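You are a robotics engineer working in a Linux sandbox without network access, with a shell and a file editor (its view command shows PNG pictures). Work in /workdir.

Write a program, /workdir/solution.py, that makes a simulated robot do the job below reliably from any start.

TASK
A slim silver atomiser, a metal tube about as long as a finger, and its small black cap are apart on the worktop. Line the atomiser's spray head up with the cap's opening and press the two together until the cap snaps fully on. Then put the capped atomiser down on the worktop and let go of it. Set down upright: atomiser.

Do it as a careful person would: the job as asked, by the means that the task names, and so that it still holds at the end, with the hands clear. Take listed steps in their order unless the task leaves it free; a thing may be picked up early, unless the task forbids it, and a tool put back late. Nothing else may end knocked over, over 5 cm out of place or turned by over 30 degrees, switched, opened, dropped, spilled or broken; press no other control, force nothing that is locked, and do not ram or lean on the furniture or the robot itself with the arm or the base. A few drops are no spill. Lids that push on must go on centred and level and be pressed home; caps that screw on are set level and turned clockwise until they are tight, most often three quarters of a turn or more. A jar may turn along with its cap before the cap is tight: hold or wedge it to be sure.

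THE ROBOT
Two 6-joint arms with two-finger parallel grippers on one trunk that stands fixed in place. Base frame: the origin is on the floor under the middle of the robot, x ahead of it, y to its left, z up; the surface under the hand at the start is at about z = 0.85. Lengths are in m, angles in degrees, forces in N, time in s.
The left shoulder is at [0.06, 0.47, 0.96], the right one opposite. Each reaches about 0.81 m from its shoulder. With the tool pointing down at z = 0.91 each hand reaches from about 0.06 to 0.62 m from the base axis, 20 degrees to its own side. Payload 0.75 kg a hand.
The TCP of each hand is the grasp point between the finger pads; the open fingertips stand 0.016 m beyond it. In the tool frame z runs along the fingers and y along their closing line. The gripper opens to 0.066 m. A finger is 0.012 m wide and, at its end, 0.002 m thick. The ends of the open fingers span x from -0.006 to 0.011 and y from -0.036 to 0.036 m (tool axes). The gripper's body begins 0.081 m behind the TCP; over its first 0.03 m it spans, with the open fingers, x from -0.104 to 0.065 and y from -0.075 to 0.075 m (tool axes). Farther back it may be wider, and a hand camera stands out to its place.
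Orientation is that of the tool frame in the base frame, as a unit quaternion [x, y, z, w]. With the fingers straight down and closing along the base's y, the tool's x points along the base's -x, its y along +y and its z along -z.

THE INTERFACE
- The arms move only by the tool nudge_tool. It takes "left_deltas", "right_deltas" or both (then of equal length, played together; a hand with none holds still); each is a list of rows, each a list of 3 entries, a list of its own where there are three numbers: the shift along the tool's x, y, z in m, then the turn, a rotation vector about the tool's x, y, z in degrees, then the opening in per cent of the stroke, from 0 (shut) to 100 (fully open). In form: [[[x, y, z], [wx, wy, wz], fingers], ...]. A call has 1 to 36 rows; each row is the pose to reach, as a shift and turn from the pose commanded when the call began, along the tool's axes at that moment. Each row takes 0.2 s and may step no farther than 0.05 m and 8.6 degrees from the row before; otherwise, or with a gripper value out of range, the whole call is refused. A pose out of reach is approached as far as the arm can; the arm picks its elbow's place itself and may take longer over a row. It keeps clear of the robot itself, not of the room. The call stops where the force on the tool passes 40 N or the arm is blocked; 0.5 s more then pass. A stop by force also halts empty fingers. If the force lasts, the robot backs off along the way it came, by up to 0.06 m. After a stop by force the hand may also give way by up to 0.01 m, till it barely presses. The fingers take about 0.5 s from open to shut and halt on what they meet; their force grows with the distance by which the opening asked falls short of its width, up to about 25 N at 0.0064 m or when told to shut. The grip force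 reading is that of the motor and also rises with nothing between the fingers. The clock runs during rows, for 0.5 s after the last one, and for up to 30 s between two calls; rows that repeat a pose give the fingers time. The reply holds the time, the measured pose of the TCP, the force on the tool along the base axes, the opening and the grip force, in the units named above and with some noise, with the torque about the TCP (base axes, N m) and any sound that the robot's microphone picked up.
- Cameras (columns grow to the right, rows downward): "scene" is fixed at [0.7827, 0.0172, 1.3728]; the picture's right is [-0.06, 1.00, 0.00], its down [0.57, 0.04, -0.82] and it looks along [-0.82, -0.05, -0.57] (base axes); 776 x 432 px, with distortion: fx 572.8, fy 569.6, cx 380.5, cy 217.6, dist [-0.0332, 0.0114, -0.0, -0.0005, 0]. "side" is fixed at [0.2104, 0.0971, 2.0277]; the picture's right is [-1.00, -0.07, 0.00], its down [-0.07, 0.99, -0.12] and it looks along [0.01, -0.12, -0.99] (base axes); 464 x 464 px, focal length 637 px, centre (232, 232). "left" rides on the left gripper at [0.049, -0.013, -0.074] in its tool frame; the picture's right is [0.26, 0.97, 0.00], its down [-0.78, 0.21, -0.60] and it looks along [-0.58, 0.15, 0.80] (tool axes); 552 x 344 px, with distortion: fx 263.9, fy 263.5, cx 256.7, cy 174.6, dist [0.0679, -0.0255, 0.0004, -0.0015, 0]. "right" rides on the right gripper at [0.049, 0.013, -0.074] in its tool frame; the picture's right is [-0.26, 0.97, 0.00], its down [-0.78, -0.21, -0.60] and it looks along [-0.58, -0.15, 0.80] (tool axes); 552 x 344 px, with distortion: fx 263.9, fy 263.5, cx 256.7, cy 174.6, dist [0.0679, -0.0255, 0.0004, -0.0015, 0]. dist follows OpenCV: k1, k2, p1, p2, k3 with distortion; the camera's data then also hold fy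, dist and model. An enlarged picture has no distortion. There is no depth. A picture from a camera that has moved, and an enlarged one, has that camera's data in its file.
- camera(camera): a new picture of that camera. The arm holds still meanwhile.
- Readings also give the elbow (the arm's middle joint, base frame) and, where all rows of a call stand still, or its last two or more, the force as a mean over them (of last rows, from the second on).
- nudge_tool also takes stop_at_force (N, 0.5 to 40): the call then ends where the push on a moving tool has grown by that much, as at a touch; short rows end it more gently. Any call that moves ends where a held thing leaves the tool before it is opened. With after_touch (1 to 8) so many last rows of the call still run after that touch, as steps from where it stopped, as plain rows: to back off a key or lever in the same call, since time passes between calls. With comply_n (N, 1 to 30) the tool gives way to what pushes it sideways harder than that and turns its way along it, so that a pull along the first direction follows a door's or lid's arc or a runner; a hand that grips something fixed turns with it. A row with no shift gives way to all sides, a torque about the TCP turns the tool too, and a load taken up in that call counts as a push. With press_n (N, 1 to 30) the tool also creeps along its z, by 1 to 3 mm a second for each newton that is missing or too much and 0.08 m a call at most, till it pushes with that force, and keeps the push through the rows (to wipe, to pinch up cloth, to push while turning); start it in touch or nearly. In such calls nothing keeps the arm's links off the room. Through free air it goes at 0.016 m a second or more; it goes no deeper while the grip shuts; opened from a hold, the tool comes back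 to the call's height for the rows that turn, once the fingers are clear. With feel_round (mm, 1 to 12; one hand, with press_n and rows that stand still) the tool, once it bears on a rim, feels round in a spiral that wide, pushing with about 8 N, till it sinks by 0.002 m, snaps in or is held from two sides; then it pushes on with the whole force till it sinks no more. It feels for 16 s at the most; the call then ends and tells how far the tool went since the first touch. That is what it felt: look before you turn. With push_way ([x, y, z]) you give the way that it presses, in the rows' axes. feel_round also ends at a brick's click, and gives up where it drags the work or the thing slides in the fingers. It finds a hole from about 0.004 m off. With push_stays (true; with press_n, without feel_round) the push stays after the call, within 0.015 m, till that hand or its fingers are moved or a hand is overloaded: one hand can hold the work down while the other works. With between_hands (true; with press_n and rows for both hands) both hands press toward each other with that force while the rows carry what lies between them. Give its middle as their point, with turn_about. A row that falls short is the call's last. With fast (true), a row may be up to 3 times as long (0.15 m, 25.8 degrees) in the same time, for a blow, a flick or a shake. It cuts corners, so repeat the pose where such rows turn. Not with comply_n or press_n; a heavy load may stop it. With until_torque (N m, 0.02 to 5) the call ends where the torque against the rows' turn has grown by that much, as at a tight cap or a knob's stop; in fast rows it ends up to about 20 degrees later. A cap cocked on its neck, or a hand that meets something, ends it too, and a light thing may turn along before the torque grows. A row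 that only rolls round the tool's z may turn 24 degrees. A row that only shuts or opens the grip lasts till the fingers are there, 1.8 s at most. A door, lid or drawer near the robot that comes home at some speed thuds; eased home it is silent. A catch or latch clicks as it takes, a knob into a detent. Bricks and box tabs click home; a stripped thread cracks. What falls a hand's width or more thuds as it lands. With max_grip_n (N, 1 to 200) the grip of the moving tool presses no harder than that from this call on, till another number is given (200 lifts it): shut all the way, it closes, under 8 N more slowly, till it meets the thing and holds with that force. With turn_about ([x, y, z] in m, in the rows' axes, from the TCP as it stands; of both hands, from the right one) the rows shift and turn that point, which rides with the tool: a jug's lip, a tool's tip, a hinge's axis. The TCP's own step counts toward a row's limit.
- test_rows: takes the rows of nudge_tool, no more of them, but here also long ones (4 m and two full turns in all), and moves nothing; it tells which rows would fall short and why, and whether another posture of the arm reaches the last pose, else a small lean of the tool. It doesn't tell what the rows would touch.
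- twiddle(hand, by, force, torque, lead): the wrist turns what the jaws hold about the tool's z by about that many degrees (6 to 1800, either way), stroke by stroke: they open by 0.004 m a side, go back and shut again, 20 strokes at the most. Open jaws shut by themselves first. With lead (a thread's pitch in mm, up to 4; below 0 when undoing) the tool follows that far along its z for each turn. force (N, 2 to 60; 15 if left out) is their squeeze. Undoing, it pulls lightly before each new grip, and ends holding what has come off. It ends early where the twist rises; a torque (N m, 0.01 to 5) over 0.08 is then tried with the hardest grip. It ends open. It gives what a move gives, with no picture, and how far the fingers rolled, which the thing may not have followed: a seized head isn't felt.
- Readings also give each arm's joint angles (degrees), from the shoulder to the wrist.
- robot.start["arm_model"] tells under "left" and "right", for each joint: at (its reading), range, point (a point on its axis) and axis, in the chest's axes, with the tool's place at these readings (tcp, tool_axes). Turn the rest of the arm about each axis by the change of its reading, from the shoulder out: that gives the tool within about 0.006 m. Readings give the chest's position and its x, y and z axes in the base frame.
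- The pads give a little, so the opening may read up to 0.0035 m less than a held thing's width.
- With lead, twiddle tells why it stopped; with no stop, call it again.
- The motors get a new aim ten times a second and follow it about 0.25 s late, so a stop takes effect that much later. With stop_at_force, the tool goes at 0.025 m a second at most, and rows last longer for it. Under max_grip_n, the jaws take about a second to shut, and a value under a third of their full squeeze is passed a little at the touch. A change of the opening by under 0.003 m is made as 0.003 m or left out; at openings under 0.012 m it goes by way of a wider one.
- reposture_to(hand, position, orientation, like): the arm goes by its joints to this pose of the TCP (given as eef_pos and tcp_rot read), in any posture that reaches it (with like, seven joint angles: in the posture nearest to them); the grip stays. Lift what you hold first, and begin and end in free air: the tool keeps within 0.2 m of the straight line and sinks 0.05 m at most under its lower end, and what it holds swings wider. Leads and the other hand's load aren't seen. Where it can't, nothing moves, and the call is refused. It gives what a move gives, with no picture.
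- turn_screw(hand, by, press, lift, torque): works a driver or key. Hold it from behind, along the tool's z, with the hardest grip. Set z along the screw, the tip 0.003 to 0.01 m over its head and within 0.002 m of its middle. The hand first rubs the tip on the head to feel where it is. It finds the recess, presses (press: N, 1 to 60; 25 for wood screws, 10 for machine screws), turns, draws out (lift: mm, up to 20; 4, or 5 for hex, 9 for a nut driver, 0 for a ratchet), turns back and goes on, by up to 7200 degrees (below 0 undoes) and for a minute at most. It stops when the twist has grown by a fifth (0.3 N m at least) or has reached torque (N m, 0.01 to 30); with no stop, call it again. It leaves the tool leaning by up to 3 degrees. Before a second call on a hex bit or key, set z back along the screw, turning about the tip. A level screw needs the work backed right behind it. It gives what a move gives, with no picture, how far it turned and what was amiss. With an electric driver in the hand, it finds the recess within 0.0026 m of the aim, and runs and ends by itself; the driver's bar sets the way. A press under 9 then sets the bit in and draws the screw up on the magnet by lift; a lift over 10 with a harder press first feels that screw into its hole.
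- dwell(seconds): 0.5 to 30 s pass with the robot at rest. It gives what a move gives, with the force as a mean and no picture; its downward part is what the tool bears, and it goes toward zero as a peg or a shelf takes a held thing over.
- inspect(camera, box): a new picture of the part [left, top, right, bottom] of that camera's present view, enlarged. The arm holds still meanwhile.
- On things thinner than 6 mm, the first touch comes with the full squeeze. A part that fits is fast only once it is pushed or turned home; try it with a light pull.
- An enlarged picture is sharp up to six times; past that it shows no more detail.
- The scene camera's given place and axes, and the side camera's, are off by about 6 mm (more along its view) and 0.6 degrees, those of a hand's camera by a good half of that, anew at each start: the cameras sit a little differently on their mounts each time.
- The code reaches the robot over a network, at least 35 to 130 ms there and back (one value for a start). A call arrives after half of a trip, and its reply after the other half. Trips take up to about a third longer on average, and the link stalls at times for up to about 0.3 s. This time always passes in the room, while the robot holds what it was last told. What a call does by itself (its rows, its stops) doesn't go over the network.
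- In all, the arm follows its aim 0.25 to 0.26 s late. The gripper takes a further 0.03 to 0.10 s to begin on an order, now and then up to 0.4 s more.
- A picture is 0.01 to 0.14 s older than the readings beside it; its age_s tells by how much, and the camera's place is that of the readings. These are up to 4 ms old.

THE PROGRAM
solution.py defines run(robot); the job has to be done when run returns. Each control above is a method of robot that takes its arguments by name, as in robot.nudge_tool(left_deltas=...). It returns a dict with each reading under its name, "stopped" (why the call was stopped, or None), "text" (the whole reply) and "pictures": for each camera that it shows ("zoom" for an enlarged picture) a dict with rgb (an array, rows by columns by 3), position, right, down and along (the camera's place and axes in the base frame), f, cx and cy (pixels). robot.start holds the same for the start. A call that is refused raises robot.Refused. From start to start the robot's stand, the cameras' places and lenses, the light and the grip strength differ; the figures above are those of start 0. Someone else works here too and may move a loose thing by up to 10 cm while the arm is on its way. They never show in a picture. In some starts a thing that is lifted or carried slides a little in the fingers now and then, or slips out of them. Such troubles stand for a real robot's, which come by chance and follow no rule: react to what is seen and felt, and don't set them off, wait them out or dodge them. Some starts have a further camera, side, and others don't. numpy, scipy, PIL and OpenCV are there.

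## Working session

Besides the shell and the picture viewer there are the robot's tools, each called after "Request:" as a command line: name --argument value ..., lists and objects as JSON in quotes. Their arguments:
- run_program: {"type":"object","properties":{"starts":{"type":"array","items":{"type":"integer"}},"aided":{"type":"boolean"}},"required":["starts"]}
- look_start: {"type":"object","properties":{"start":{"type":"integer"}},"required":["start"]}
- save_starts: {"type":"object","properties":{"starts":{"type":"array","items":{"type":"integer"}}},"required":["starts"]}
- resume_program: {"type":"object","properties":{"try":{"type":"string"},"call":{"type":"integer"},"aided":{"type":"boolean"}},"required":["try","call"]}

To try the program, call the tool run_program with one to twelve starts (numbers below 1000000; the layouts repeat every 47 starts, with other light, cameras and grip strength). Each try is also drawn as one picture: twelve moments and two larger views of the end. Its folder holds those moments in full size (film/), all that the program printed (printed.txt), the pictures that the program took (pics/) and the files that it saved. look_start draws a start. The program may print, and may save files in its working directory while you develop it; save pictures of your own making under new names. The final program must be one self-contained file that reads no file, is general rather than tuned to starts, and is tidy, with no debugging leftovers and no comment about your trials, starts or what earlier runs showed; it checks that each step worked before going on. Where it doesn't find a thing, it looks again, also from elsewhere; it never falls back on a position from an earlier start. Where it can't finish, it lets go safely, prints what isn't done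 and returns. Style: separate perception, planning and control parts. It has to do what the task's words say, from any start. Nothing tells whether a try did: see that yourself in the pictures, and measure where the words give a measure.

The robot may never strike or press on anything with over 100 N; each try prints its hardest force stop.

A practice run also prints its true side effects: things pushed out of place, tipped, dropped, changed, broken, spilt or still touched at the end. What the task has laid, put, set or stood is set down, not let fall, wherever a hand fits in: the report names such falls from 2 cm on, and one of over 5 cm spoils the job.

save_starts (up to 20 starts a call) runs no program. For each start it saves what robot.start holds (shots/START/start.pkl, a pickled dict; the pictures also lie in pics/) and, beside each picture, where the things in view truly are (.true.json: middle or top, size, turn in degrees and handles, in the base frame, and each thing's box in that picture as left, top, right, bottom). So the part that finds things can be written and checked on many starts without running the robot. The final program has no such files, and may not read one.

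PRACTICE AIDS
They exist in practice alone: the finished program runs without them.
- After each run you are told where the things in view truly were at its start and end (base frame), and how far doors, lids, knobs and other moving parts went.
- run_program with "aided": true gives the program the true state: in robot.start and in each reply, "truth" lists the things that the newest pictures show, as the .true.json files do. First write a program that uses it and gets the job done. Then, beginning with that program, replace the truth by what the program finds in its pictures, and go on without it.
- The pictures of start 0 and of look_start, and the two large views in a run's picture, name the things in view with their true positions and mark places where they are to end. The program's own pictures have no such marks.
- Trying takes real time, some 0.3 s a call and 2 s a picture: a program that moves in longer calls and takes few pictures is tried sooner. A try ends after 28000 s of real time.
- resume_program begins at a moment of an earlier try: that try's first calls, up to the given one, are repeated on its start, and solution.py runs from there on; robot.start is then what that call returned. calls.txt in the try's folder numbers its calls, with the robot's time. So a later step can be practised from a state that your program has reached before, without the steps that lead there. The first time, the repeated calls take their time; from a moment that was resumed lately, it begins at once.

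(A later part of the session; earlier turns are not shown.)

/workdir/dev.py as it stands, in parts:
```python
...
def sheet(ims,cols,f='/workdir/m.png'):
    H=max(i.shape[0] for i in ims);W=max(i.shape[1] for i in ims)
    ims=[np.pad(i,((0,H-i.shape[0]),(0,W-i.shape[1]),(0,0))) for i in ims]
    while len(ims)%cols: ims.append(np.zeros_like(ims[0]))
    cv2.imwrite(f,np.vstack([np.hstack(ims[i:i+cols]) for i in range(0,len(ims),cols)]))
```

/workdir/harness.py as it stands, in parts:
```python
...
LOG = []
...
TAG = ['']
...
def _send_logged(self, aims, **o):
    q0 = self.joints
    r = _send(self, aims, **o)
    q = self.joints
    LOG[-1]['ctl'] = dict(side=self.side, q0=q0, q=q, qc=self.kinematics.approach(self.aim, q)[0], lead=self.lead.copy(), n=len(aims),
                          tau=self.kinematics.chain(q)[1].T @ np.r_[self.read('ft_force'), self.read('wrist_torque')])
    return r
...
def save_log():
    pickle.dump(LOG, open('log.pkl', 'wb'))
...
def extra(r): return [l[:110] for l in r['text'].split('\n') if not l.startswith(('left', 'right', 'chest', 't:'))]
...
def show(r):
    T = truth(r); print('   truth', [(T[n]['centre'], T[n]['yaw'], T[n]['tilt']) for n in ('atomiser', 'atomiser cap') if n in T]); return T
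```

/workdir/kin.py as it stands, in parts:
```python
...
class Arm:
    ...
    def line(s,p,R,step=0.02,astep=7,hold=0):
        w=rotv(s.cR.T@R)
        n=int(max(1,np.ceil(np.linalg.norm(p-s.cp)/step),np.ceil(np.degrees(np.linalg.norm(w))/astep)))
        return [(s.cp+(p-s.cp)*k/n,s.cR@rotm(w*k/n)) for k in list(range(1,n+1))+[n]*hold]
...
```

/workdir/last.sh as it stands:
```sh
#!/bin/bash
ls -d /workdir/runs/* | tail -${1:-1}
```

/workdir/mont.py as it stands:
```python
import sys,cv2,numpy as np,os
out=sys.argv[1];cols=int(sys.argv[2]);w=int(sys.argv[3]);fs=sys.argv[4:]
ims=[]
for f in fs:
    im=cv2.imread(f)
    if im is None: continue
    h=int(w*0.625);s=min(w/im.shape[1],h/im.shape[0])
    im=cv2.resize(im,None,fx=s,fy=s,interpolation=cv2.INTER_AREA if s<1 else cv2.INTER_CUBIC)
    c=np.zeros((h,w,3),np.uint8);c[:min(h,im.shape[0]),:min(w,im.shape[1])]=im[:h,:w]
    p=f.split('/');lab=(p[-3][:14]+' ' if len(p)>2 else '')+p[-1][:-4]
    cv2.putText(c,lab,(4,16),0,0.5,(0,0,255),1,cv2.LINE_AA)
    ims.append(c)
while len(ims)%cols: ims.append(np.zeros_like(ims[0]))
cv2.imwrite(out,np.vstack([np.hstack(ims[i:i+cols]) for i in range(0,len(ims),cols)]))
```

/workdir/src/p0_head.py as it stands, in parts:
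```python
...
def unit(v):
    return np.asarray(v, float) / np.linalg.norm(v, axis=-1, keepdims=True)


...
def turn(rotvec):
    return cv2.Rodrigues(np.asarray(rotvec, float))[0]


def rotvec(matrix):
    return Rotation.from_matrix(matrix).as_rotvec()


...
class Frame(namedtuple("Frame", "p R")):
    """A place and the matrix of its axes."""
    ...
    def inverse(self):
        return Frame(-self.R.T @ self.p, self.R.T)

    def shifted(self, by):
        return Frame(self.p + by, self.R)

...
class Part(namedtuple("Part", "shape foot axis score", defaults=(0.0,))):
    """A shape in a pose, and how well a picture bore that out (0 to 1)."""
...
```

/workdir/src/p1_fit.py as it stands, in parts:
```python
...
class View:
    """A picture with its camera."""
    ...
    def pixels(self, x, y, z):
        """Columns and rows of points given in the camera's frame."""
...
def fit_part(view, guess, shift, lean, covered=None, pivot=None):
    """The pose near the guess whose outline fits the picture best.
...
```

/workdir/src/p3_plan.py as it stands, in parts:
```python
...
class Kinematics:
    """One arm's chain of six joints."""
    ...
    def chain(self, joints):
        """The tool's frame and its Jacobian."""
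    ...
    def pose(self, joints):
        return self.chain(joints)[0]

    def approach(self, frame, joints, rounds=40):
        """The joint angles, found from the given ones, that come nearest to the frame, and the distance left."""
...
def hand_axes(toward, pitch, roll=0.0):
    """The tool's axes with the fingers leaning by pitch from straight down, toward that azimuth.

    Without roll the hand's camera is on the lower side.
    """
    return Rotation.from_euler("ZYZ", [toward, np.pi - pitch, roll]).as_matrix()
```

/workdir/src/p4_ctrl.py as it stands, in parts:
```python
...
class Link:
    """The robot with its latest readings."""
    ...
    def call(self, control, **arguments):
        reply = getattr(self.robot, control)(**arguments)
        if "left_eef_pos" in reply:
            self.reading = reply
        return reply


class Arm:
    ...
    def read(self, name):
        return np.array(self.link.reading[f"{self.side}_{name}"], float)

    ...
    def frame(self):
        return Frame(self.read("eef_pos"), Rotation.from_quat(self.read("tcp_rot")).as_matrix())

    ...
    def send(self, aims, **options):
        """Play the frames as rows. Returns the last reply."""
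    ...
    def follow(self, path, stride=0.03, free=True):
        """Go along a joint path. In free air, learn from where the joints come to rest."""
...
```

View /workdir/runs/011_start1/film.png

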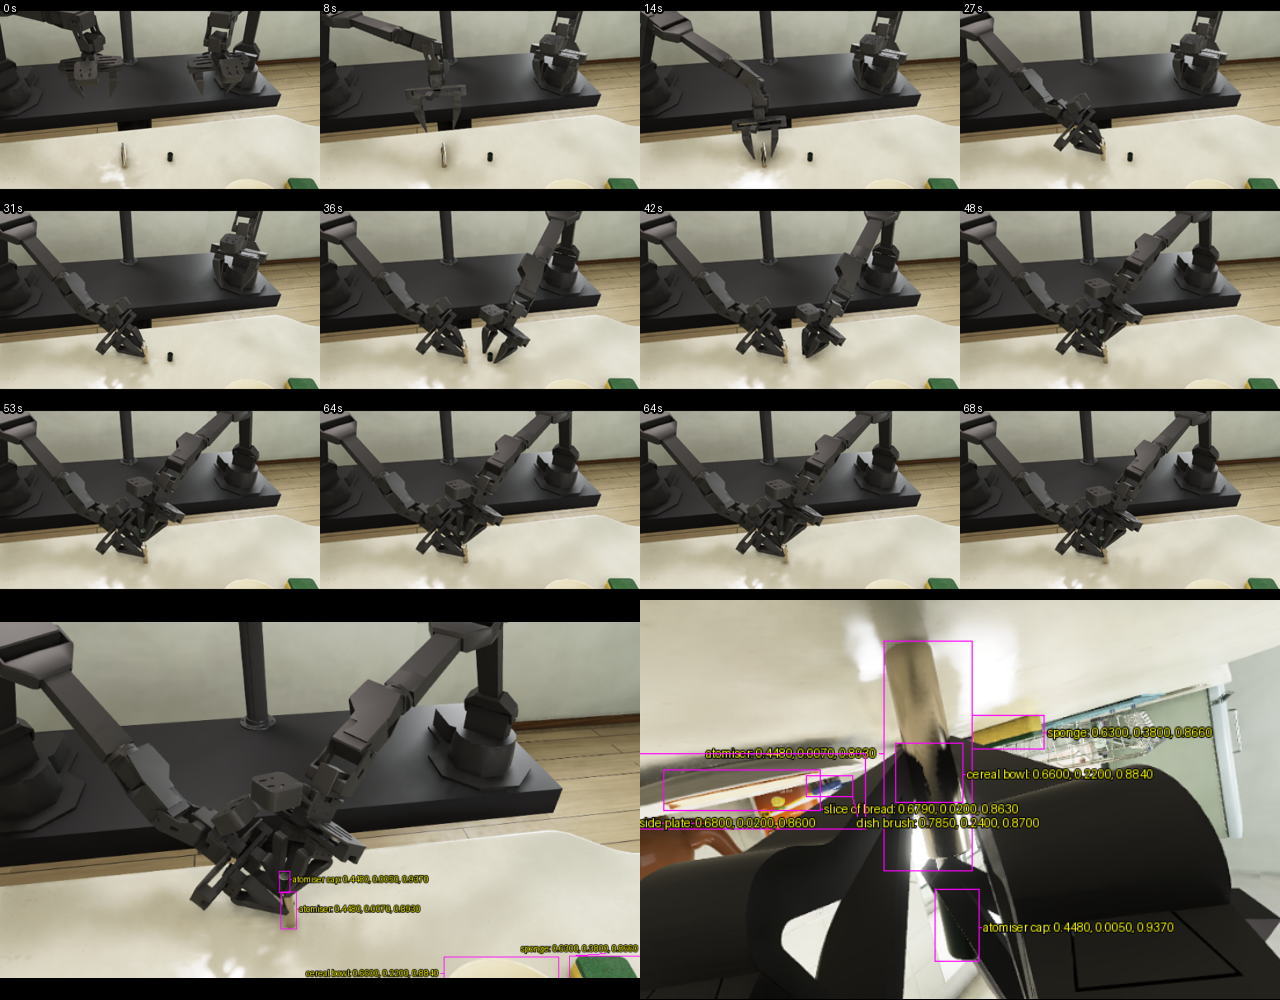

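```bash
cd /workdir; R=runs/011_start1; python3 mont.py m.png 3 520 $R/v030.png $R/v038.png $R/v040.png $R/v070.png $R/v072.png $R/v079.png
```

```text
(no output)
```

View /workdir/m.png

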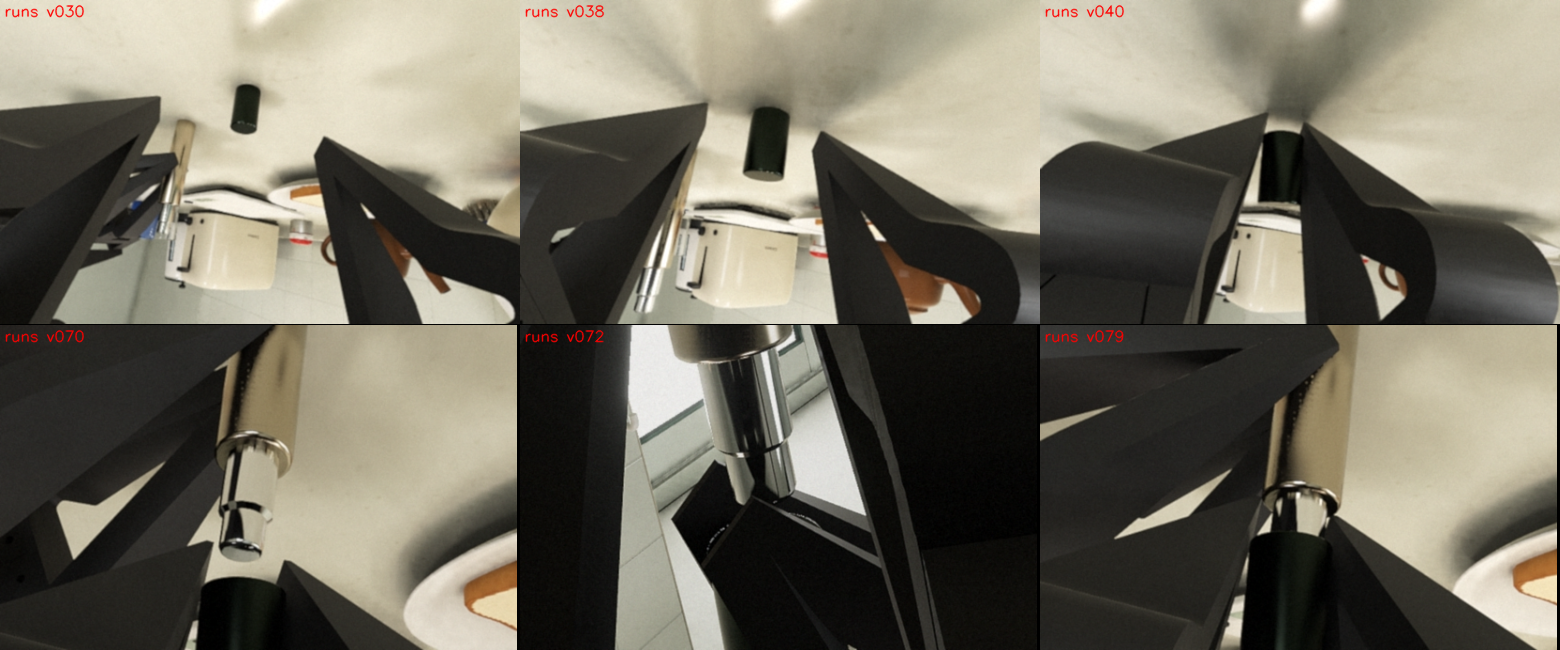

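```bash
cd /workdir; cat > probe.py <<'EOF'
def go(robot):
    link=Link(robot);L=Arm(link,'left')
    k=L.kinematics
    q,e=k.approach(Frame(np.array([0.42,0.05,0.96]),hand_axes(-55*DEG,40*DEG)),np.radians([49,26,80,7,35,-10]))
    L.follow([q]);L.send([k.pose(q)]*3)
    for j in (1,2,4,0):
        TAG[0]='j%d'%j
        s=[0.2,0.2,0.12,0,0.1][j]*(0.3 if j==0 else 1)
        for d in list(range(0,11))+list(range(10,-11,-1))+list(range(-10,1)):
            qq=q.copy();qq[j]+=d*s*DEG
            L.send([k.pose(qq)]*2);LOG[-1]['qq']=qq
def run(robot):
    try: go(robot)
    finally: save_log()
EOF
cat src/p*.py harness.py probe.py > solution.py; python3 -c "import matplotlib; print(matplotlib.__version__)"
```

```text
Traceback (most recent call last):
  File "<string>", line 1, in <module>
    import matplotlib; print(matplotlib.__version__)
    ^^^^^^^^^^^^^^^^^
ModuleNotFoundError: No module named 'matplotlib'
```

Request:
run_program --starts '[1]' --aided true

```text
start 1: the program ran to its end; ended at 172 s after 174 calls; force stops 0; side effects: none; picture: runs/012_start1/film.png
truly, at the start (base frame, m): atomiser middle [0.417, -0.05, 0.858], turned -90.0 degrees; worktop top [0.68, -0.17, 0.85], turned -90.0 degrees; atomiser cap middle [0.45, 0.08, 0.862], turned -90.0 degrees; cereal bowl middle [0.66, 0.22, 0.884], turned -90.0 degrees; kitchen scale tare button middle [0.604, -0.255, 0.869], slid to -0.0 (shut 0.0, open 0.002); sponge middle [0.63, 0.38, 0.866]; top left drawer middle [0.542, 0.278, 0.689], slid to 0.0 (shut 0.0, open 0.4); top right drawer middle [0.542, -0.168, 0.689], slid to 0.0 (shut 0.0, open 0.4); slice of bread middle [0.679, 0.02, 0.863]; kitchen scale middle [0.69, -0.2, 0.859], turned -90.0 degrees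; side plate middle [0.68, 0.02, 0.86], turned -90.0 degrees; tumbler middle [0.615, -0.39, 0.896], turned -90.0 degrees; dish brush middle [0.785, 0.24, 0.87], turned -87.0 degrees
truly, at the end (base frame, m): atomiser middle [0.417, -0.05, 0.858], turned -90.0 degrees; worktop top [0.68, -0.17, 0.85], turned -90.0 degrees; atomiser cap middle [0.45, 0.08, 0.862], turned -90.0 degrees; slice of bread middle [0.679, 0.02, 0.863]; side plate middle [0.68, 0.02, 0.86], turned -90.0 degrees; cereal bowl middle [0.66, 0.22, 0.884], turned -90.0 degrees; kitchen scale tare button middle [0.604, -0.255, 0.869], slid to -0.0 (shut 0.0, open 0.002); top right drawer middle [0.542, -0.168, 0.689], slid to 0.0 (shut 0.0, open 0.4); top left drawer middle [0.542, 0.278, 0.689], slid to 0.0 (shut 0.0, open 0.4); kitchen scale middle [0.69, -0.2, 0.859], turned -90.0 degrees; sponge middle [0.63, 0.38, 0.866]; dish brush middle [0.785, 0.24, 0.87], turned -87.0 degrees; tea bag middle [0.822, 0.0, 0.854], turned -84.0 degrees; tumbler middle [0.615, -0.39, 0.896], turned -90.0 degrees
truly, parts that move: kitchen scale tare button slides from 0 (shut) to 2 (open) mm: -0 at the start, -0 to -0 on the way, -0 at the end; top left drawer slides from 0 (shut) to 400 (open) mm: 0 at the start, 0 to 0 on the way, 0 at the end; top right drawer slides from 0 (shut) to 400 (open) mm: 0 at the start, 0 to 0 on the way, 0 at the end
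```

```bash
cd /workdir; cat > plot.py <<'EOF'
import numpy as np,cv2
COL=[(0,0,220),(0,150,0),(220,0,0),(0,160,220),(200,0,200),(120,120,0),(0,0,0),(128,128,128)]
def plot(series,title='',W=390,H=250,line=True,ylim=None):
    im=np.full((H,W,3),255,np.uint8)
    X=np.concatenate([np.asarray(s[0],float) for s in series]);Y=np.concatenate([np.asarray(s[1],float) for s in series])
    x0,x1,y0,y1=X.min(),X.max()+1e-9,Y.min(),Y.max()+1e-9
    if ylim: y0,y1=ylim
    f=lambda x,y:(int(40+(x-x0)/(x1-x0)*(W-50)),int(H-20-(y-y0)/(y1-y0)*(H-40)))
    for t in np.linspace(0,1,5):
        y=y0+t*(y1-y0);cv2.line(im,f(x0,y),f(x1,y),(225,225,225));cv2.putText(im,'%.2f'%y,(0,f(x0,y)[1]+3),0,0.33,(0,0,0))
        x=x0+t*(x1-x0);cv2.putText(im,'%.2f'%x,(f(x,y0)[0]-15,H-5),0,0.33,(0,0,0))
    if y0<0<y1: cv2.line(im,f(x0,0),f(x1,0),(160,160,160))
    for i,s in enumerate(series):
        P=[f(x,y) for x,y in zip(s[0],s[1])]
        for p in P: cv2.circle(im,p,2,COL[i%8],-1)
        if line: cv2.polylines(im,[np.array(P)],False,COL[i%8],1,cv2.LINE_AA)
    cv2.putText(im,title,(45,12),0,0.4,(0,0,0));return im
EOF
cat > e7.py <<'EOF'
from dev import *
from plot import plot
L=pickle.load(open('runs/012_start1/log.pkl','rb'))
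ims=[]
for j in (1,2,4,0):
    E=[e for e in L if e['tag']=='j%d'%j]
    qc=np.degrees([e['qq'] for e in E]);q=np.degrees([e['ctl']['q'] for e in E]);tau=np.array([e['ctl']['tau'] for e in E])
    qr=np.array([e['left_joint angles'] for e in E])[:,[0,1,3,4,5,6]]
    b=qc[0];n=np.arange(len(E))
    ims+=[plot([(n,(q-b)[:,k]) for k in range(6)]+[(n,(qc-b)[:,j])],'j%d q'%j),plot([(n,(qr-b)[:,k]) for k in range(6)]+[(n,(qc-b)[:,j])],'j%d read'%j),plot([(n,tau[:,k]) for k in range(6)],'tau')]
sheet(ims,3)
EOF
python3 e7.py
```

```text
(no output)
```

View /workdir/m.png

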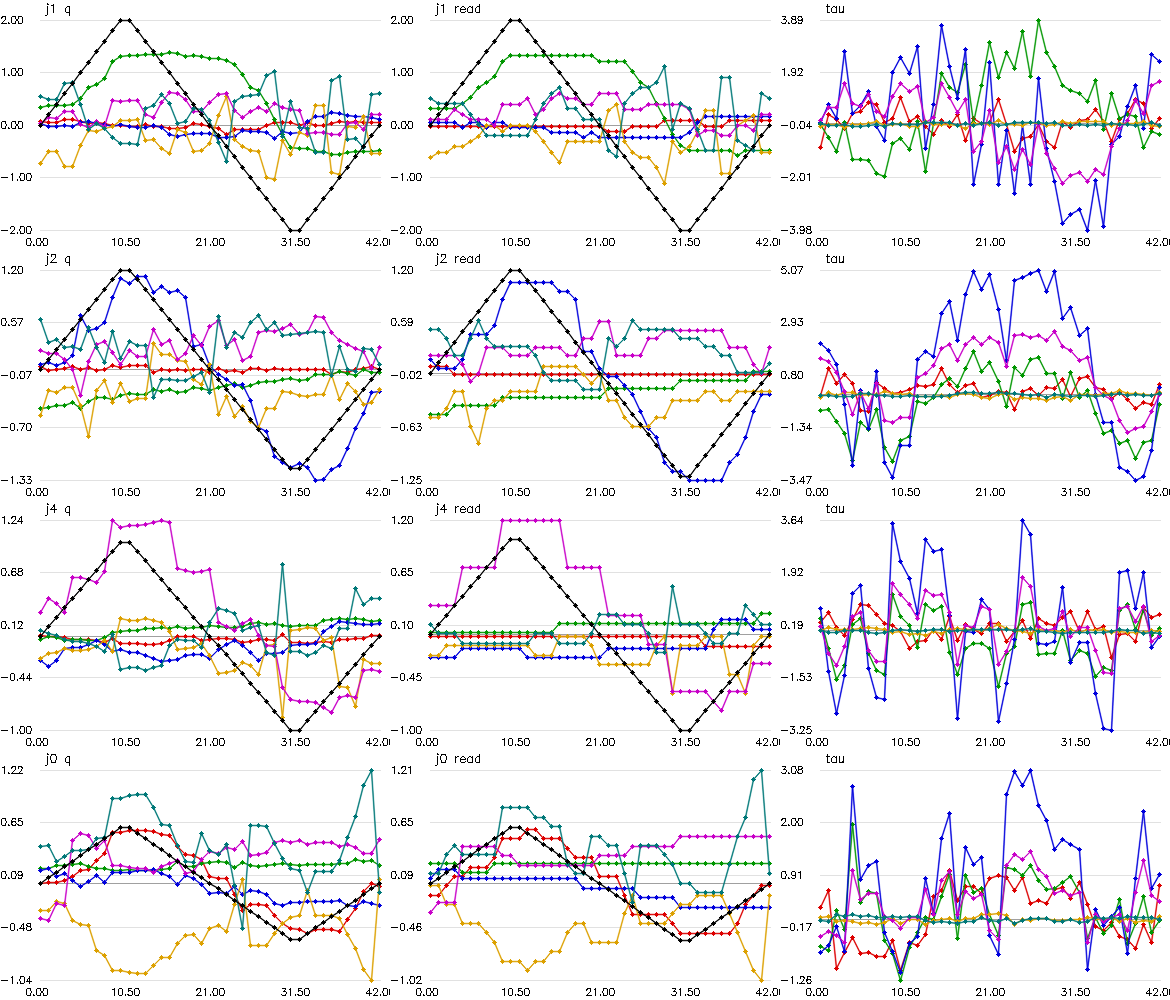

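```bash
cd /workdir; cat > probe.py <<'EOF'
def go(robot):
    link=Link(robot);L=Arm(link,'left')
    k=L.kinematics
    F=Frame(np.array([0.42,0.05,0.96]),hand_axes(-55*DEG,40*DEG))
    q,e=k.approach(F,np.radians([49,26,80,7,35,-10]))
    L.follow([q]);L.send([F]*3)
    def rec(tag,f,n):
        P=[]
        for i in range(n):
            f(i);P.append(np.r_[(L.frame.p-F.p)*1000,np.degrees(rotvec(L.frame.R@F.R.T)),L.read('ft_force')])
        P=np.array(P);print(tag,'mean',np.round(P.mean(0),1),'sd',np.round(P.std(0),2),'step',np.round(np.diff(P,axis=0).std(0)[:3],2))
    rec('dwell',lambda i:link.call('dwell',seconds=1),8)
    rec('zero1',lambda i:L.send([F]),12)
    rec('zero5',lambda i:L.send([F]*5),8)
    up=lambda h,n:[F.shifted(UP*h*(1-j/n)) for j in range(n+1)]
    rec('from30 n3',lambda i:L.send(up(0.03,0+3)[:1]+up(0.03,3)),10)
    rec('from30 n10',lambda i:L.send(up(0.03,10)[:1]+up(0.03,10)+[F]),10)
    w=unit([0.57,-0.82,0]);s=np.cross(UP,w)
    def spiral(i):
        L.send([F.shifted((w*np.cos(j*np.pi/2)+s*np.sin(j*np.pi/2)+UP*(-1)**j)*0.008*(1-j/12)) for j in range(13)]+[F])
    rec('spiral',spiral,8)
def run(robot):
    try: go(robot)
    finally: save_log()
EOF
cat src/p*.py harness.py probe.py > solution.py
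```

```text
(no output)
```

Request:
run_program --starts '[1,2]'

```text
start 1: the program ran to its end; ended at 113 s after 58 calls; force stops 0; side effects: none; picture: runs/013_start1/film.png
truly, at the start (base frame, m): atomiser middle [0.417, -0.05, 0.858], turned -90.0 degrees; worktop top [0.68, -0.17, 0.85], turned -90.0 degrees; atomiser cap middle [0.45, 0.08, 0.862], turned -90.0 degrees; cereal bowl middle [0.66, 0.22, 0.884], turned -90.0 degrees; kitchen scale tare button middle [0.604, -0.255, 0.869], slid to -0.0 (shut 0.0, open 0.002); sponge middle [0.63, 0.38, 0.866]; top left drawer middle [0.542, 0.278, 0.689], slid to 0.0 (shut 0.0, open 0.4); top right drawer middle [0.542, -0.168, 0.689], slid to 0.0 (shut 0.0, open 0.4); slice of bread middle [0.679, 0.02, 0.863]; kitchen scale middle [0.69, -0.2, 0.859], turned -90.0 degrees; side plate middle [0.68, 0.02, 0.86], turned -90.0 degrees; tumbler middle [0.615, -0.39, 0.896], turned -90.0 degrees; dish brush middle [0.785, 0.24, 0.87], turned -87.0 degrees
truly, at the end (base frame, m): atomiser middle [0.417, -0.05, 0.858], turned -90.0 degrees; worktop top [0.68, -0.17, 0.85], turned -90.0 degrees; atomiser cap middle [0.45, 0.08, 0.862], turned -90.0 degrees; slice of bread middle [0.679, 0.02, 0.863]; side plate middle [0.68, 0.02, 0.86], turned -90.0 degrees; cereal bowl middle [0.66, 0.22, 0.884], turned -90.0 degrees; kitchen scale tare button middle [0.604, -0.255, 0.869], slid to -0.0 (shut 0.0, open 0.002); top right drawer middle [0.542, -0.168, 0.689], slid to 0.0 (shut 0.0, open 0.4); top left drawer middle [0.542, 0.278, 0.689], slid to 0.0 (shut 0.0, open 0.4); kitchen scale middle [0.69, -0.2, 0.859], turned -90.0 degrees; sponge middle [0.63, 0.38, 0.866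]; dish brush middle [0.785, 0.24, 0.87], turned -87.0 degrees; tea bag middle [0.822, 0.0, 0.854], turned -84.0 degrees; tumbler middle [0.615, -0.39, 0.896], turned -90.0 degrees
truly, parts that move: kitchen scale tare button slides from 0 (shut) to 2 (open) mm: -0 at the start, -0 to -0 on the way, -0 at the end; top left drawer slides from 0 (shut) to 400 (open) mm: 0 at the start, 0 to 0 on the way, 0 at the end; top right drawer slides from 0 (shut) to 400 (open) mm: 0 at the start, 0 to 0 on the way, 0 at the end
dwell mean [ 0.   0.4 -3.6  0.5  0.1  0.   0.8  0.3  0.2] sd [0.07 0.13 0.08 0.05 0.01 0.04 0.36 0.65 0.52] step [0.05 0.05 0.05]
zero1 mean [ 0.1  0.3 -3.3  0.4  0.1 -0.   0.5 -0.1  0.1] sd [0.13 0.1  0.09 0.   0.   0.   0.49 0.49 0.59] step [0.09 0.1  0.06]
zero5 mean [ 0.1  0.2 -3.2  0.5 -0.   0.   0.7 -0.1  0.2] sd [0.03 0.05 0.   0.02 0.06 0.02 0.38 0.33 0.45] step [0.03 0.03 0.  ]
from30 n3 mean [ 0.8 -0.5  4.1  0.  -0.3  0.1  3.5 -4.4  5.6] sd [0.56 0.69 1.95 0.15 0.12 0.11 1.05 1.37 0.92] step [0.98 0.92 2.29]
from30 n10 mean [ 0.9 -0.1  6.6 -0.2 -0.5  0.1  2.2 -2.8  6.3] sd [0.35 0.44 0.94 0.09 0.09 0.08 0.66 0.61 0.55] step [0.64 0.82 1.7 ]
spiral mean [-0.2  0.9 -3.3  0.6  0.1  0.1  0.1  0.3 -0.2] sd [0.64 0.3  0.77 0.06 0.08 0.06 2.63 2.38 1.42] step [1.19 0.41 1.44]

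start 2: the program ran to its end; ended at 116 s after 58 calls; force stops 0; side effects: none; picture: runs/013_start2/film.png
truly, at the start (base frame, m): atomiser middle [0.417, 0.0, 0.858], turned -90.0 degrees; worktop top [0.68, -0.12, 0.85], turned -90.0 degrees; atomiser cap middle [0.45, 0.13, 0.862], turned -90.0 degrees; kitchen scale tare button middle [0.604, -0.205, 0.869], slid to -0.0 (shut 0.0, open 0.002); kitchen scale middle [0.69, -0.15, 0.859], turned -90.0 degrees; top right drawer middle [0.542, -0.118, 0.689], slid to 0.0 (shut 0.0, open 0.4); slice of bread middle [0.679, 0.07, 0.863]; side plate middle [0.68, 0.07, 0.86], turned -90.0 degrees; tumbler middle [0.615, -0.34, 0.896], turned -90.0 degrees; cereal bowl middle [0.66, 0.27, 0.884], turned -90.0 degrees
truly, at the end (base frame, m): atomiser middle [0.417, 0.0, 0.858], turned -90.0 degrees; worktop top [0.68, -0.12, 0.85], turned -90.0 degrees; atomiser cap middle [0.45, 0.13, 0.862], turned -90.0 degrees; slice of bread middle [0.679, 0.07, 0.863]; side plate middle [0.68, 0.07, 0.86], turned -90.0 degrees; kitchen scale tare button middle [0.604, -0.205, 0.869], slid to -0.0 (shut 0.0, open 0.002); top right drawer middle [0.542, -0.118, 0.689], slid to 0.0 (shut 0.0, open 0.4); cereal bowl middle [0.66, 0.27, 0.884], turned -90.0 degrees; kitchen scale middle [0.69, -0.15, 0.859], turned -90.0 degrees; tumbler middle [0.615, -0.34, 0.896], turned -90.0 degrees; top left drawer middle [0.542, 0.328, 0.689], slid to 0.0 (shut 0.0, open 0.4); tea bag middle [0.822, 0.05, 0.854], turned -84.0 degrees; dish brush middle [0.785, 0.29, 0.87], turned -87.0 degrees
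truly, parts that move: kitchen scale tare button slides from 0 (shut) to 2 (open) mm: -0 at the start, -0 to -0 on the way, -0 at the end; top right drawer slides from 0 (shut) to 400 (open) mm: 0 at the start, 0 to 0 on the way, 0 at the end; top left drawer slides from 0 (shut) to 400 (open) mm: 0 at the start, 0 to 0 on the way, 0 at the end
dwell mean [-1.5  1.6 -3.8  0.3  0.5  0.3  0.3  0.2 -0.6] sd [0.   0.   0.1  0.   0.   0.   0.56 0.6  0.67] step [0.   0.   0.05]
zero1 mean [-1.5  1.6 -3.6  0.3  0.5  0.3  0.5 -0.3 -0.5] sd [0.   0.   0.06 0.   0.   0.   0.56 0.57 0.43] step [0.   0.   0.04]
zero5 mean [-1.5  1.6 -3.4  0.3  0.5  0.2  0.3 -0.2 -0.3] sd [0.03 0.07 0.07 0.   0.   0.   0.66 0.47 0.46] step [0.03 0.07 0.08]
from30 n3 mean [ 0.8  0.1  7.  -0.3 -0.3 -0.1  3.2 -3.3  6.8] sd [1.15 0.73 0.96 0.08 0.08 0.11 0.79 0.69 0.42] step [1.26 0.96 1.26]
from30 n10 mean [ 1.1 -0.3  5.9 -0.3 -0.3 -0.   3.6 -3.8  6.7] sd [0.74 0.29 0.47 0.06 0.06 0.11 0.58 0.84 0.51] step [0.61 0.48 0.85]
spiral mean [-0.3  0.4 -2.6  0.4  0.3 -0.1  0.5 -0.5  0.4] sd [0.66 0.77 1.2  0.09 0.1  0.05 3.26 2.51 1.53] step [1.08 1.   1.17]
```

```bash
cd /workdir; cat > src/p4_ctrl.py <<'EOF'


# ======================================================================================== control

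class Link:
    """The robot with its latest readings."""

    def __init__(self, robot):
        self.robot = robot
        self.reading = robot.start

    def call(self, control, **arguments):
        reply = getattr(self.robot, control)(**arguments)
        if "left_eef_pos" in reply:
            self.reading = reply
        return reply


class Arm:
    """Moves one hand along joint paths, aiming ahead by what the soft joints lose to friction and load."""

    SAG = np.radians([0, -0.35, 0, 0, 0, 0])
    FRICTION = np.radians([0.08, 0.8, 0.25, 0.1, 0.1, 0.05])
    STIFFNESS = np.array([200.0, 216.0, 380.0, 60.0, 165.0, 60.0])

    def __init__(self, link, side):
        self.link, self.side = link, side
        self.kinematics = Kinematics(link.robot.start, side)
        self.aim = self.kinematics.pose(self.joints + self.SAG)
        self.opening = 100.0

    def read(self, name):
        return np.array(self.link.reading[f"{self.side}_{name}"], float)

    @property
    def frame(self):
        return Frame(self.read("eef_pos"), Rotation.from_quat(self.read("tcp_rot")).as_matrix())

    @property
    def joints(self):
        return self.kinematics.approach(self.frame, np.radians(self.read("joint angles"))[Kinematics.JOINTS])[0]

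    def send(self, aims, **options):
        """Play the frames as rows. Returns the last reply."""
        for first in range(0, len(aims), 36):
            batch = aims[first:first + 36]
            steps = [self.aim.inverse() @ aim for aim in batch]
            rows = [[step.p.tolist(), np.degrees(rotvec(step.R)).tolist(), self.opening] for step in steps]
            reply = self.link.call("nudge_tool", **{f"{self.side}_deltas": rows}, **options)
            self.aim = self.frame if reply["stopped"] else batch[-1]
            if reply["stopped"]:
                break
        return reply

    def rows_through(self, aims, stride=0.03):
        """Frames through the joint aims, close enough together to be rows."""
        frames, joints = [self.aim], self.kinematics.approach(self.aim, self.joints)[0]
        for aim in aims:
            for count in range(1, 200):
                more = [self.kinematics.pose(joints + (aim - joints) * k / count) for k in range(1, count + 1)]
                pairs = zip(frames[-1:] + more, more)
                if all(np.linalg.norm(b.p - a.p) < stride and np.linalg.norm(rotvec(a.R.T @ b.R)) < 8 * DEG for a, b in pairs):
                    break
            frames, joints = frames + more, aim
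        return frames[1:]

    def follow(self, path, force=(0, 0, 0), free=True):
        """Go along a joint path and push with the force at its end.

        Rows are relative, so after a move through free air the aim is tied anew to where the hand came to rest.
        """
        way, last, aims = np.zeros(6), self.joints, []
        for joints in path:
            way, last = np.clip(way + (joints - last) / (0.08 * DEG), -1, 1), joints
            aims.append(joints + self.SAG + way * self.FRICTION)
        aims[-1] = aims[-1] + self.kinematics.chain(last)[1][:3].T @ force / self.STIFFNESS
        rows = self.rows_through(aims)
        reply = self.send(rows + rows[-1:])
        if free and not reply["stopped"]:
            joints = self.joints
            lead = np.clip(aims[-1] - self.SAG - joints, -self.FRICTION, self.FRICTION)
            self.aim = self.kinematics.pose(joints + self.SAG + np.where(np.abs(way) == 1, way * self.FRICTION, lead))
        return reply

    def line_through(self, targets, step):
        start, joints, path = self.frame, self.joints, []
        for target in targets:
            twist = rotvec(target.R @ start.R.T)
            count = int(max(1, np.ceil(np.linalg.norm(target.p - start.p) / step), np.ceil(np.linalg.norm(twist) / (6 * DEG))))
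            for share in np.arange(1, count + 1) / count:
                frame = Frame(start.p + share * (target.p - start.p), turn(share * twist) @ start.R)
                joints = self.kinematics.approach(frame, joints)[0]
                path.append(joints)
            start = target
        return path

    def move(self, *targets, step=0.02, **options):
        """Go straight from target to target."""
        return self.follow(self.line_through(targets, step), **options)

    def set_opening(self, opening, rows=3):
        self.opening = float(opening)
        return self.send([self.aim] * rows)
EOF
sed -i 's/ lead=self.lead.copy(),//' harness.py
cat > probe.py <<'EOF'
def go(robot):
    link=Link(robot);L=Arm(link,'left');L.opening=0.;L.aim=L.frame
    F0=L.frame
    for f in range(4,40,3):
        r=L.move(Frame(np.r_[F0.p[:2],L.frame.p[2]-0.001],F0.R),force=-f*UP,free=False)
        print(f,np.round((L.frame.p-F0.p)*1000,1),np.round(np.degrees(rotvec(L.frame.R@F0.R.T)),1),L.read('ft_force'),link.reading['right_ft_force'],extra(r))
        if 'snap' in r['text']: break
    show(link.call('camera',camera='left'))
    link.call('inspect',camera='left',box=[170,30,330,190])
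def run(robot):
    try: go(robot)
    finally: save_log()
EOF
cat src/p*.py harness.py probe.py > solution.py
```

```text
(no output)
```

Request:
resume_program --try "010_start0" --call 59 --aided true

```text
start 0: the program ran to its end; ended at 86 s after 10 calls; force stops 0; side effects: atomiser is still touched; picture: runs/014_start0/film.png
truly, at the start (base frame, m): atomiser middle [0.317, -0.1, 0.858], turned -90.0 degrees; worktop top [0.58, -0.22, 0.85], turned -90.0 degrees; atomiser cap middle [0.35, 0.03, 0.862], turned -90.0 degrees; cereal bowl middle [0.56, 0.17, 0.884], turned -90.0 degrees; kitchen scale tare button middle [0.504, -0.305, 0.869], slid to -0.0 (shut 0.0, open 0.002); slice of bread middle [0.579, -0.03, 0.863]; side plate middle [0.58, -0.03, 0.86], turned -90.0 degrees; sponge middle [0.53, 0.33, 0.866]; kitchen scale middle [0.59, -0.25, 0.859], turned -90.0 degrees
truly, at the end (base frame, m): atomiser middle [0.343, -0.032, 0.893], turned 138.0 degrees; worktop top [0.58, -0.22, 0.85], turned -90.0 degrees; atomiser cap middle [0.341, -0.033, 0.929], turned -86.0 degrees; slice of bread middle [0.579, -0.03, 0.863]; side plate middle [0.58, -0.03, 0.86], turned -90.0 degrees; top right drawer middle [0.442, -0.218, 0.689], slid to 0.0 (shut 0.0, open 0.4); cereal bowl middle [0.56, 0.17, 0.884], turned -90.0 degrees; kitchen scale tare button middle [0.504, -0.305, 0.869], slid to -0.0 (shut 0.0, open 0.002); kitchen scale middle [0.59, -0.25, 0.859], turned -90.0 degrees; dish brush middle [0.685, 0.19, 0.87], turned -87.0 degrees; sponge middle [0.53, 0.33, 0.866]; tumbler middle [0.515, -0.44, 0.896], turned -90.0 degrees
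truly, parts that move: kitchen scale tare button slides from 0 (shut) to 2 (open) mm: -0 at the start, -0 to -0 on the way, -0 at the end; top right drawer slides from 0 (shut) to 400 (open) mm: 0 at the start, 0 to 0 on the way, 0 at the end
4 [ 0.2 -0.1 -0.1] [-0.1 -0.1 -0.2] [ 3.7 -7.3  9.6] [1.0, 0.6, 0.8] []
7 [ 0.1 -0.1 -0.2] [-0.  -0.2 -0.1] [-0.1  1.6  9. ] [0.6, 1.2, 1.9] []
10 [ 0.1 -0.1 -0.3] [-0.2 -0.   0.2] [-0.1 -0.9 13.2] [-0.2, 1.0, 1.9] []
13 [ 0.1 -0.1 -0.4] [-0.2 -0.   0.1] [-0.8  0.9 17.1] [0.4, 1.1, 1.5] []
16 [ 0.1 -0.1 -0.5] [-0.1 -0.1 -0.2] [-5.1  7.5 14.8] [0.2, 0.1, 1.6] []
19 [ 0.1 -0.1 -0.8] [-0.  -0.3 -0.2] [-2.9  1.9 21.4] [0.7, 0.8, 1.4] []
22 [ 0.2 -0.1 -0.9] [-0.3 -0.  -0.1] [-1.3  1.1 24.2] [0.9, 0.5, 1.0] []
25 [-0.2  0.  -2.7] [ 0.1 -0.1 -0.2] [-3.7  6.2 18.5] [-1.0, 0.2, 3.1] ['heard: snap']
   truth [([0.343, -0.032, 0.893], 138.0, 3), ([0.341, -0.032, 0.929], -86.0, 3)]
```

```bash
cd /workdir; cat > probe.py <<'EOF'
def go(robot):
    link=Link(robot);L=Arm(link,'left');L.opening=0.;L.aim=L.frame
    F0=L.frame
    v=View(link.call('inspect',camera='left',box=[170,30,330,190])['pictures']['zoom'])
    g=Part(CAP,F0.p+F0.R[:,2]*0.007-0.008*UP,UP)
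    c=fit_part(v,g,np.eye(3)*0.005,np.eye(3)[:2]*0.1);print(c.score,(F0.inverse()@c).foot,c.axis)
    L.set_opening(50);show(link.call('camera',camera='left'))
    link.call('inspect',camera='left',box=[170,30,330,190])
    top=c.at(CAP_LENGTH);tip=F0.R@np.array([0.005,0,0.016])
    L.move(F0.shifted(0.035*UP));L.set_opening(0)
    P=Frame(top-tip,F0.R)
    L.move(P.shifted(0.015*UP),P.shifted(0.005*UP));print(L.frame.p-P.p)
    link.call('camera',camera='left');link.call('camera',camera='right')
    L.move(P.shifted(-0.004*UP),free=False,step=0.003);print(L.frame.p-P.p)
    F0=L.frame
    link.call('camera',camera='left');link.call('camera',camera='right')
    for f in range(4,40,3):
        r=L.move(Frame(np.r_[F0.p[:2],L.frame.p[2]-0.001],F0.R),force=-f*UP,free=False)
        print(f,np.round((L.frame.p-F0.p)*1000,1),np.round(np.degrees(rotvec(L.frame.R@F0.R.T)),1),L.read('ft_force'),link.reading['right_ft_force'],extra(r))
        if 'snap' in r['text']: break
    show(link.call('camera',camera='left'))
    link.call('inspect',camera='scene',box=[270,270,370,350])
    L.move(L.frame.shifted(0.01*UP));L.set_opening(50)
    link.call('inspect',camera='right',box=[210,200,360,344])
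def run(robot):
    try: go(robot)
    finally: save_log()
EOF
cat src/p*.py harness.py probe.py > solution.py
```

```text
(no output)
```

Request:
resume_program --try "010_start0" --call 59 --aided true

```text
start 0: the program ran to its end; ended at 91 s after 19 calls; force stops 0; side effects: atomiser is still touched; picture: runs/015_start0/film.png
truly, at the start (base frame, m): atomiser middle [0.317, -0.1, 0.858], turned -90.0 degrees; worktop top [0.58, -0.22, 0.85], turned -90.0 degrees; atomiser cap middle [0.35, 0.03, 0.862], turned -90.0 degrees; cereal bowl middle [0.56, 0.17, 0.884], turned -90.0 degrees; kitchen scale tare button middle [0.504, -0.305, 0.869], slid to -0.0 (shut 0.0, open 0.002); slice of bread middle [0.579, -0.03, 0.863]; side plate middle [0.58, -0.03, 0.86], turned -90.0 degrees; sponge middle [0.53, 0.33, 0.866]; kitchen scale middle [0.59, -0.25, 0.859], turned -90.0 degrees
truly, at the end (base frame, m): atomiser middle [0.344, -0.032, 0.893], turned 138.0 degrees; worktop top [0.58, -0.22, 0.85], turned -90.0 degrees; atomiser cap middle [0.342, -0.033, 0.929], turned -86.0 degrees; slice of bread middle [0.579, -0.03, 0.863]; side plate middle [0.58, -0.03, 0.86], turned -90.0 degrees; top right drawer middle [0.442, -0.218, 0.689], slid to 0.0 (shut 0.0, open 0.4); cereal bowl middle [0.56, 0.17, 0.884], turned -90.0 degrees; kitchen scale tare button middle [0.504, -0.305, 0.869], slid to -0.0 (shut 0.0, open 0.002); kitchen scale middle [0.59, -0.25, 0.859], turned -90.0 degrees; tea bag middle [0.722, -0.05, 0.854], turned -84.0 degrees; dish brush middle [0.685, 0.19, 0.87], turned -87.0 degrees; sponge middle [0.53, 0.33, 0.866]; tumbler middle [0.515, -0.44, 0.896], turned -90.0 degrees
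truly, parts that move: kitchen scale tare button slides from 0 (shut) to 2 (open) mm: -0 at the start, -0 to -0 on the way, -0 at the end; top right drawer slides from 0 (shut) to 400 (open) mm: 0 at the start, 0 to 0 on the way, 0 at the end
0.5370509624481201 [ 0.0069 -0.0033  0.018 ] [ 0.07   -0.0597  0.9958]
   truth [([0.344, -0.032, 0.893], 138.0, 3), ([0.341, -0.032, 0.929], -86.0, 3)]
[ 0.0015 -0.0013  0.0138]
[ 0.0018 -0.0009  0.0035]
4 [ 0.  -0.5  0. ] [-0.1  0.  -0. ] [ 0.9 -4.  10.8] [0.2, -0.3, 0.9] []
7 [ 0.  -0.5 -0.2] [-0.1 -0.1 -0.2] [ 0.2 -1.4  8.2] [0.6, -0.1, 1.6] ['heard: snap']
   truth [([0.344, -0.032, 0.893], 138.0, 3), ([0.341, -0.033, 0.929], -86.0, 4)]
```

```bash
cd /workdir; R=$(./last.sh); python3 mont.py m.png 3 520 $R/v*.png
```

```text
(no output)
```

View /workdir/m.png

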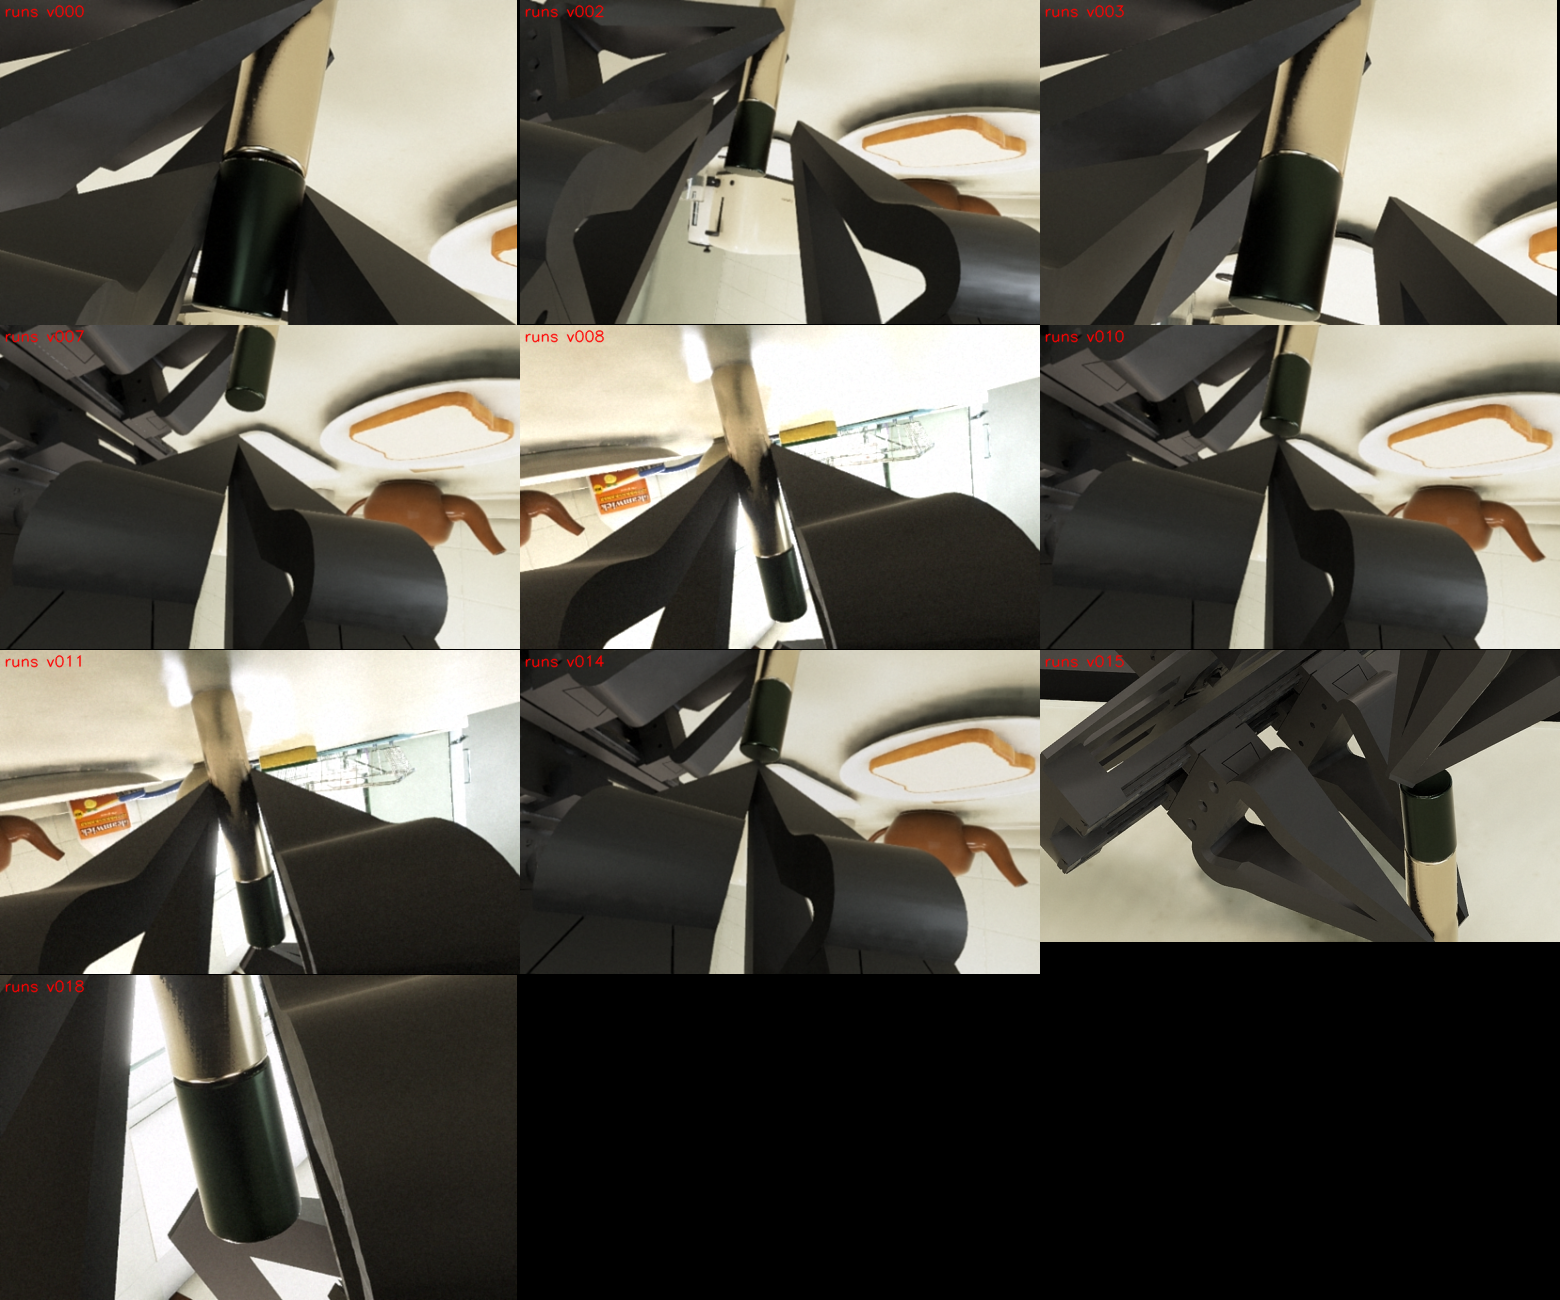

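```bash
cd /workdir; cat > e8.py <<'EOF'
from dev import *
def toolframe(d,h): return Frame(np.array(d[h+'_eef_pos']),Rotation.from_quat(d[h+'_tcp_rot']).as_matrix())
ims=[]
for h in ('right','left'):
    acc=[]
    for s in range(60):
        d=pickle.load(open(f'shots/{s}/start.pkl','rb'));p=d['pictures'][h]
        v=View(p);m=toolframe(d,h).inverse()@v.frame
        if s<3: print(h,m.p,rotvec(m.R),v.focal,v.centre,v.dist)
        # warp onto a canonical pinhole
        u,w=np.meshgrid(np.arange(552.),np.arange(344.))
        X,Y=v.pixels((u-276)/264,(w-172)/264,np.ones_like(u))
        g=cv2.remap(p['rgb'],X.astype(np.float32),Y.astype(np.float32),cv2.INTER_LINEAR)
        acc.append(g)
    ims.append(np.median(acc,axis=0).astype(np.uint8)[...,::-1])
    ims.append((255*(acc[4][...,::-1]/255.)**.6).astype(np.uint8))
sheet([cv2.resize(i,None,fx=1.4,fy=1.4) for i in ims],2)
EOF
python3 e8.py
```

```text
right [ 0.0479  0.0133 -0.074 ] [-0.4489 -0.5838  1.7591] [263.9 263.5] [256.7 174.6] [0.0679, -0.0255, 0.0004, -0.0015, 0.0]
right [ 0.0484  0.0131 -0.0739] [-0.4478 -0.5831  1.7606] [263.9 263.5] [256.7 174.6] [0.0679, -0.0255, 0.0004, -0.0015, 0.0]
right [ 0.0491  0.0124 -0.0746] [-0.4493 -0.582   1.7593] [263.9 263.5] [256.7 174.6] [0.0679, -0.0255, 0.0004, -0.0015, 0.0]
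left [ 0.0483 -0.0122 -0.0744] [-0.5427 -0.4186  1.263 ] [263.9 263.5] [256.7 174.6] [0.0679, -0.0255, 0.0004, -0.0015, 0.0]
left [ 0.0488 -0.0122 -0.0741] [-0.543  -0.4181  1.2646] [263.9 263.5] [256.7 174.6] [0.0679, -0.0255, 0.0004, -0.0015, 0.0]
left [ 0.049  -0.0134 -0.0743] [-0.5467 -0.4183  1.2648] [263.9 263.5] [256.7 174.6] [0.0679, -0.0255, 0.0004, -0.0015, 0.0]
```

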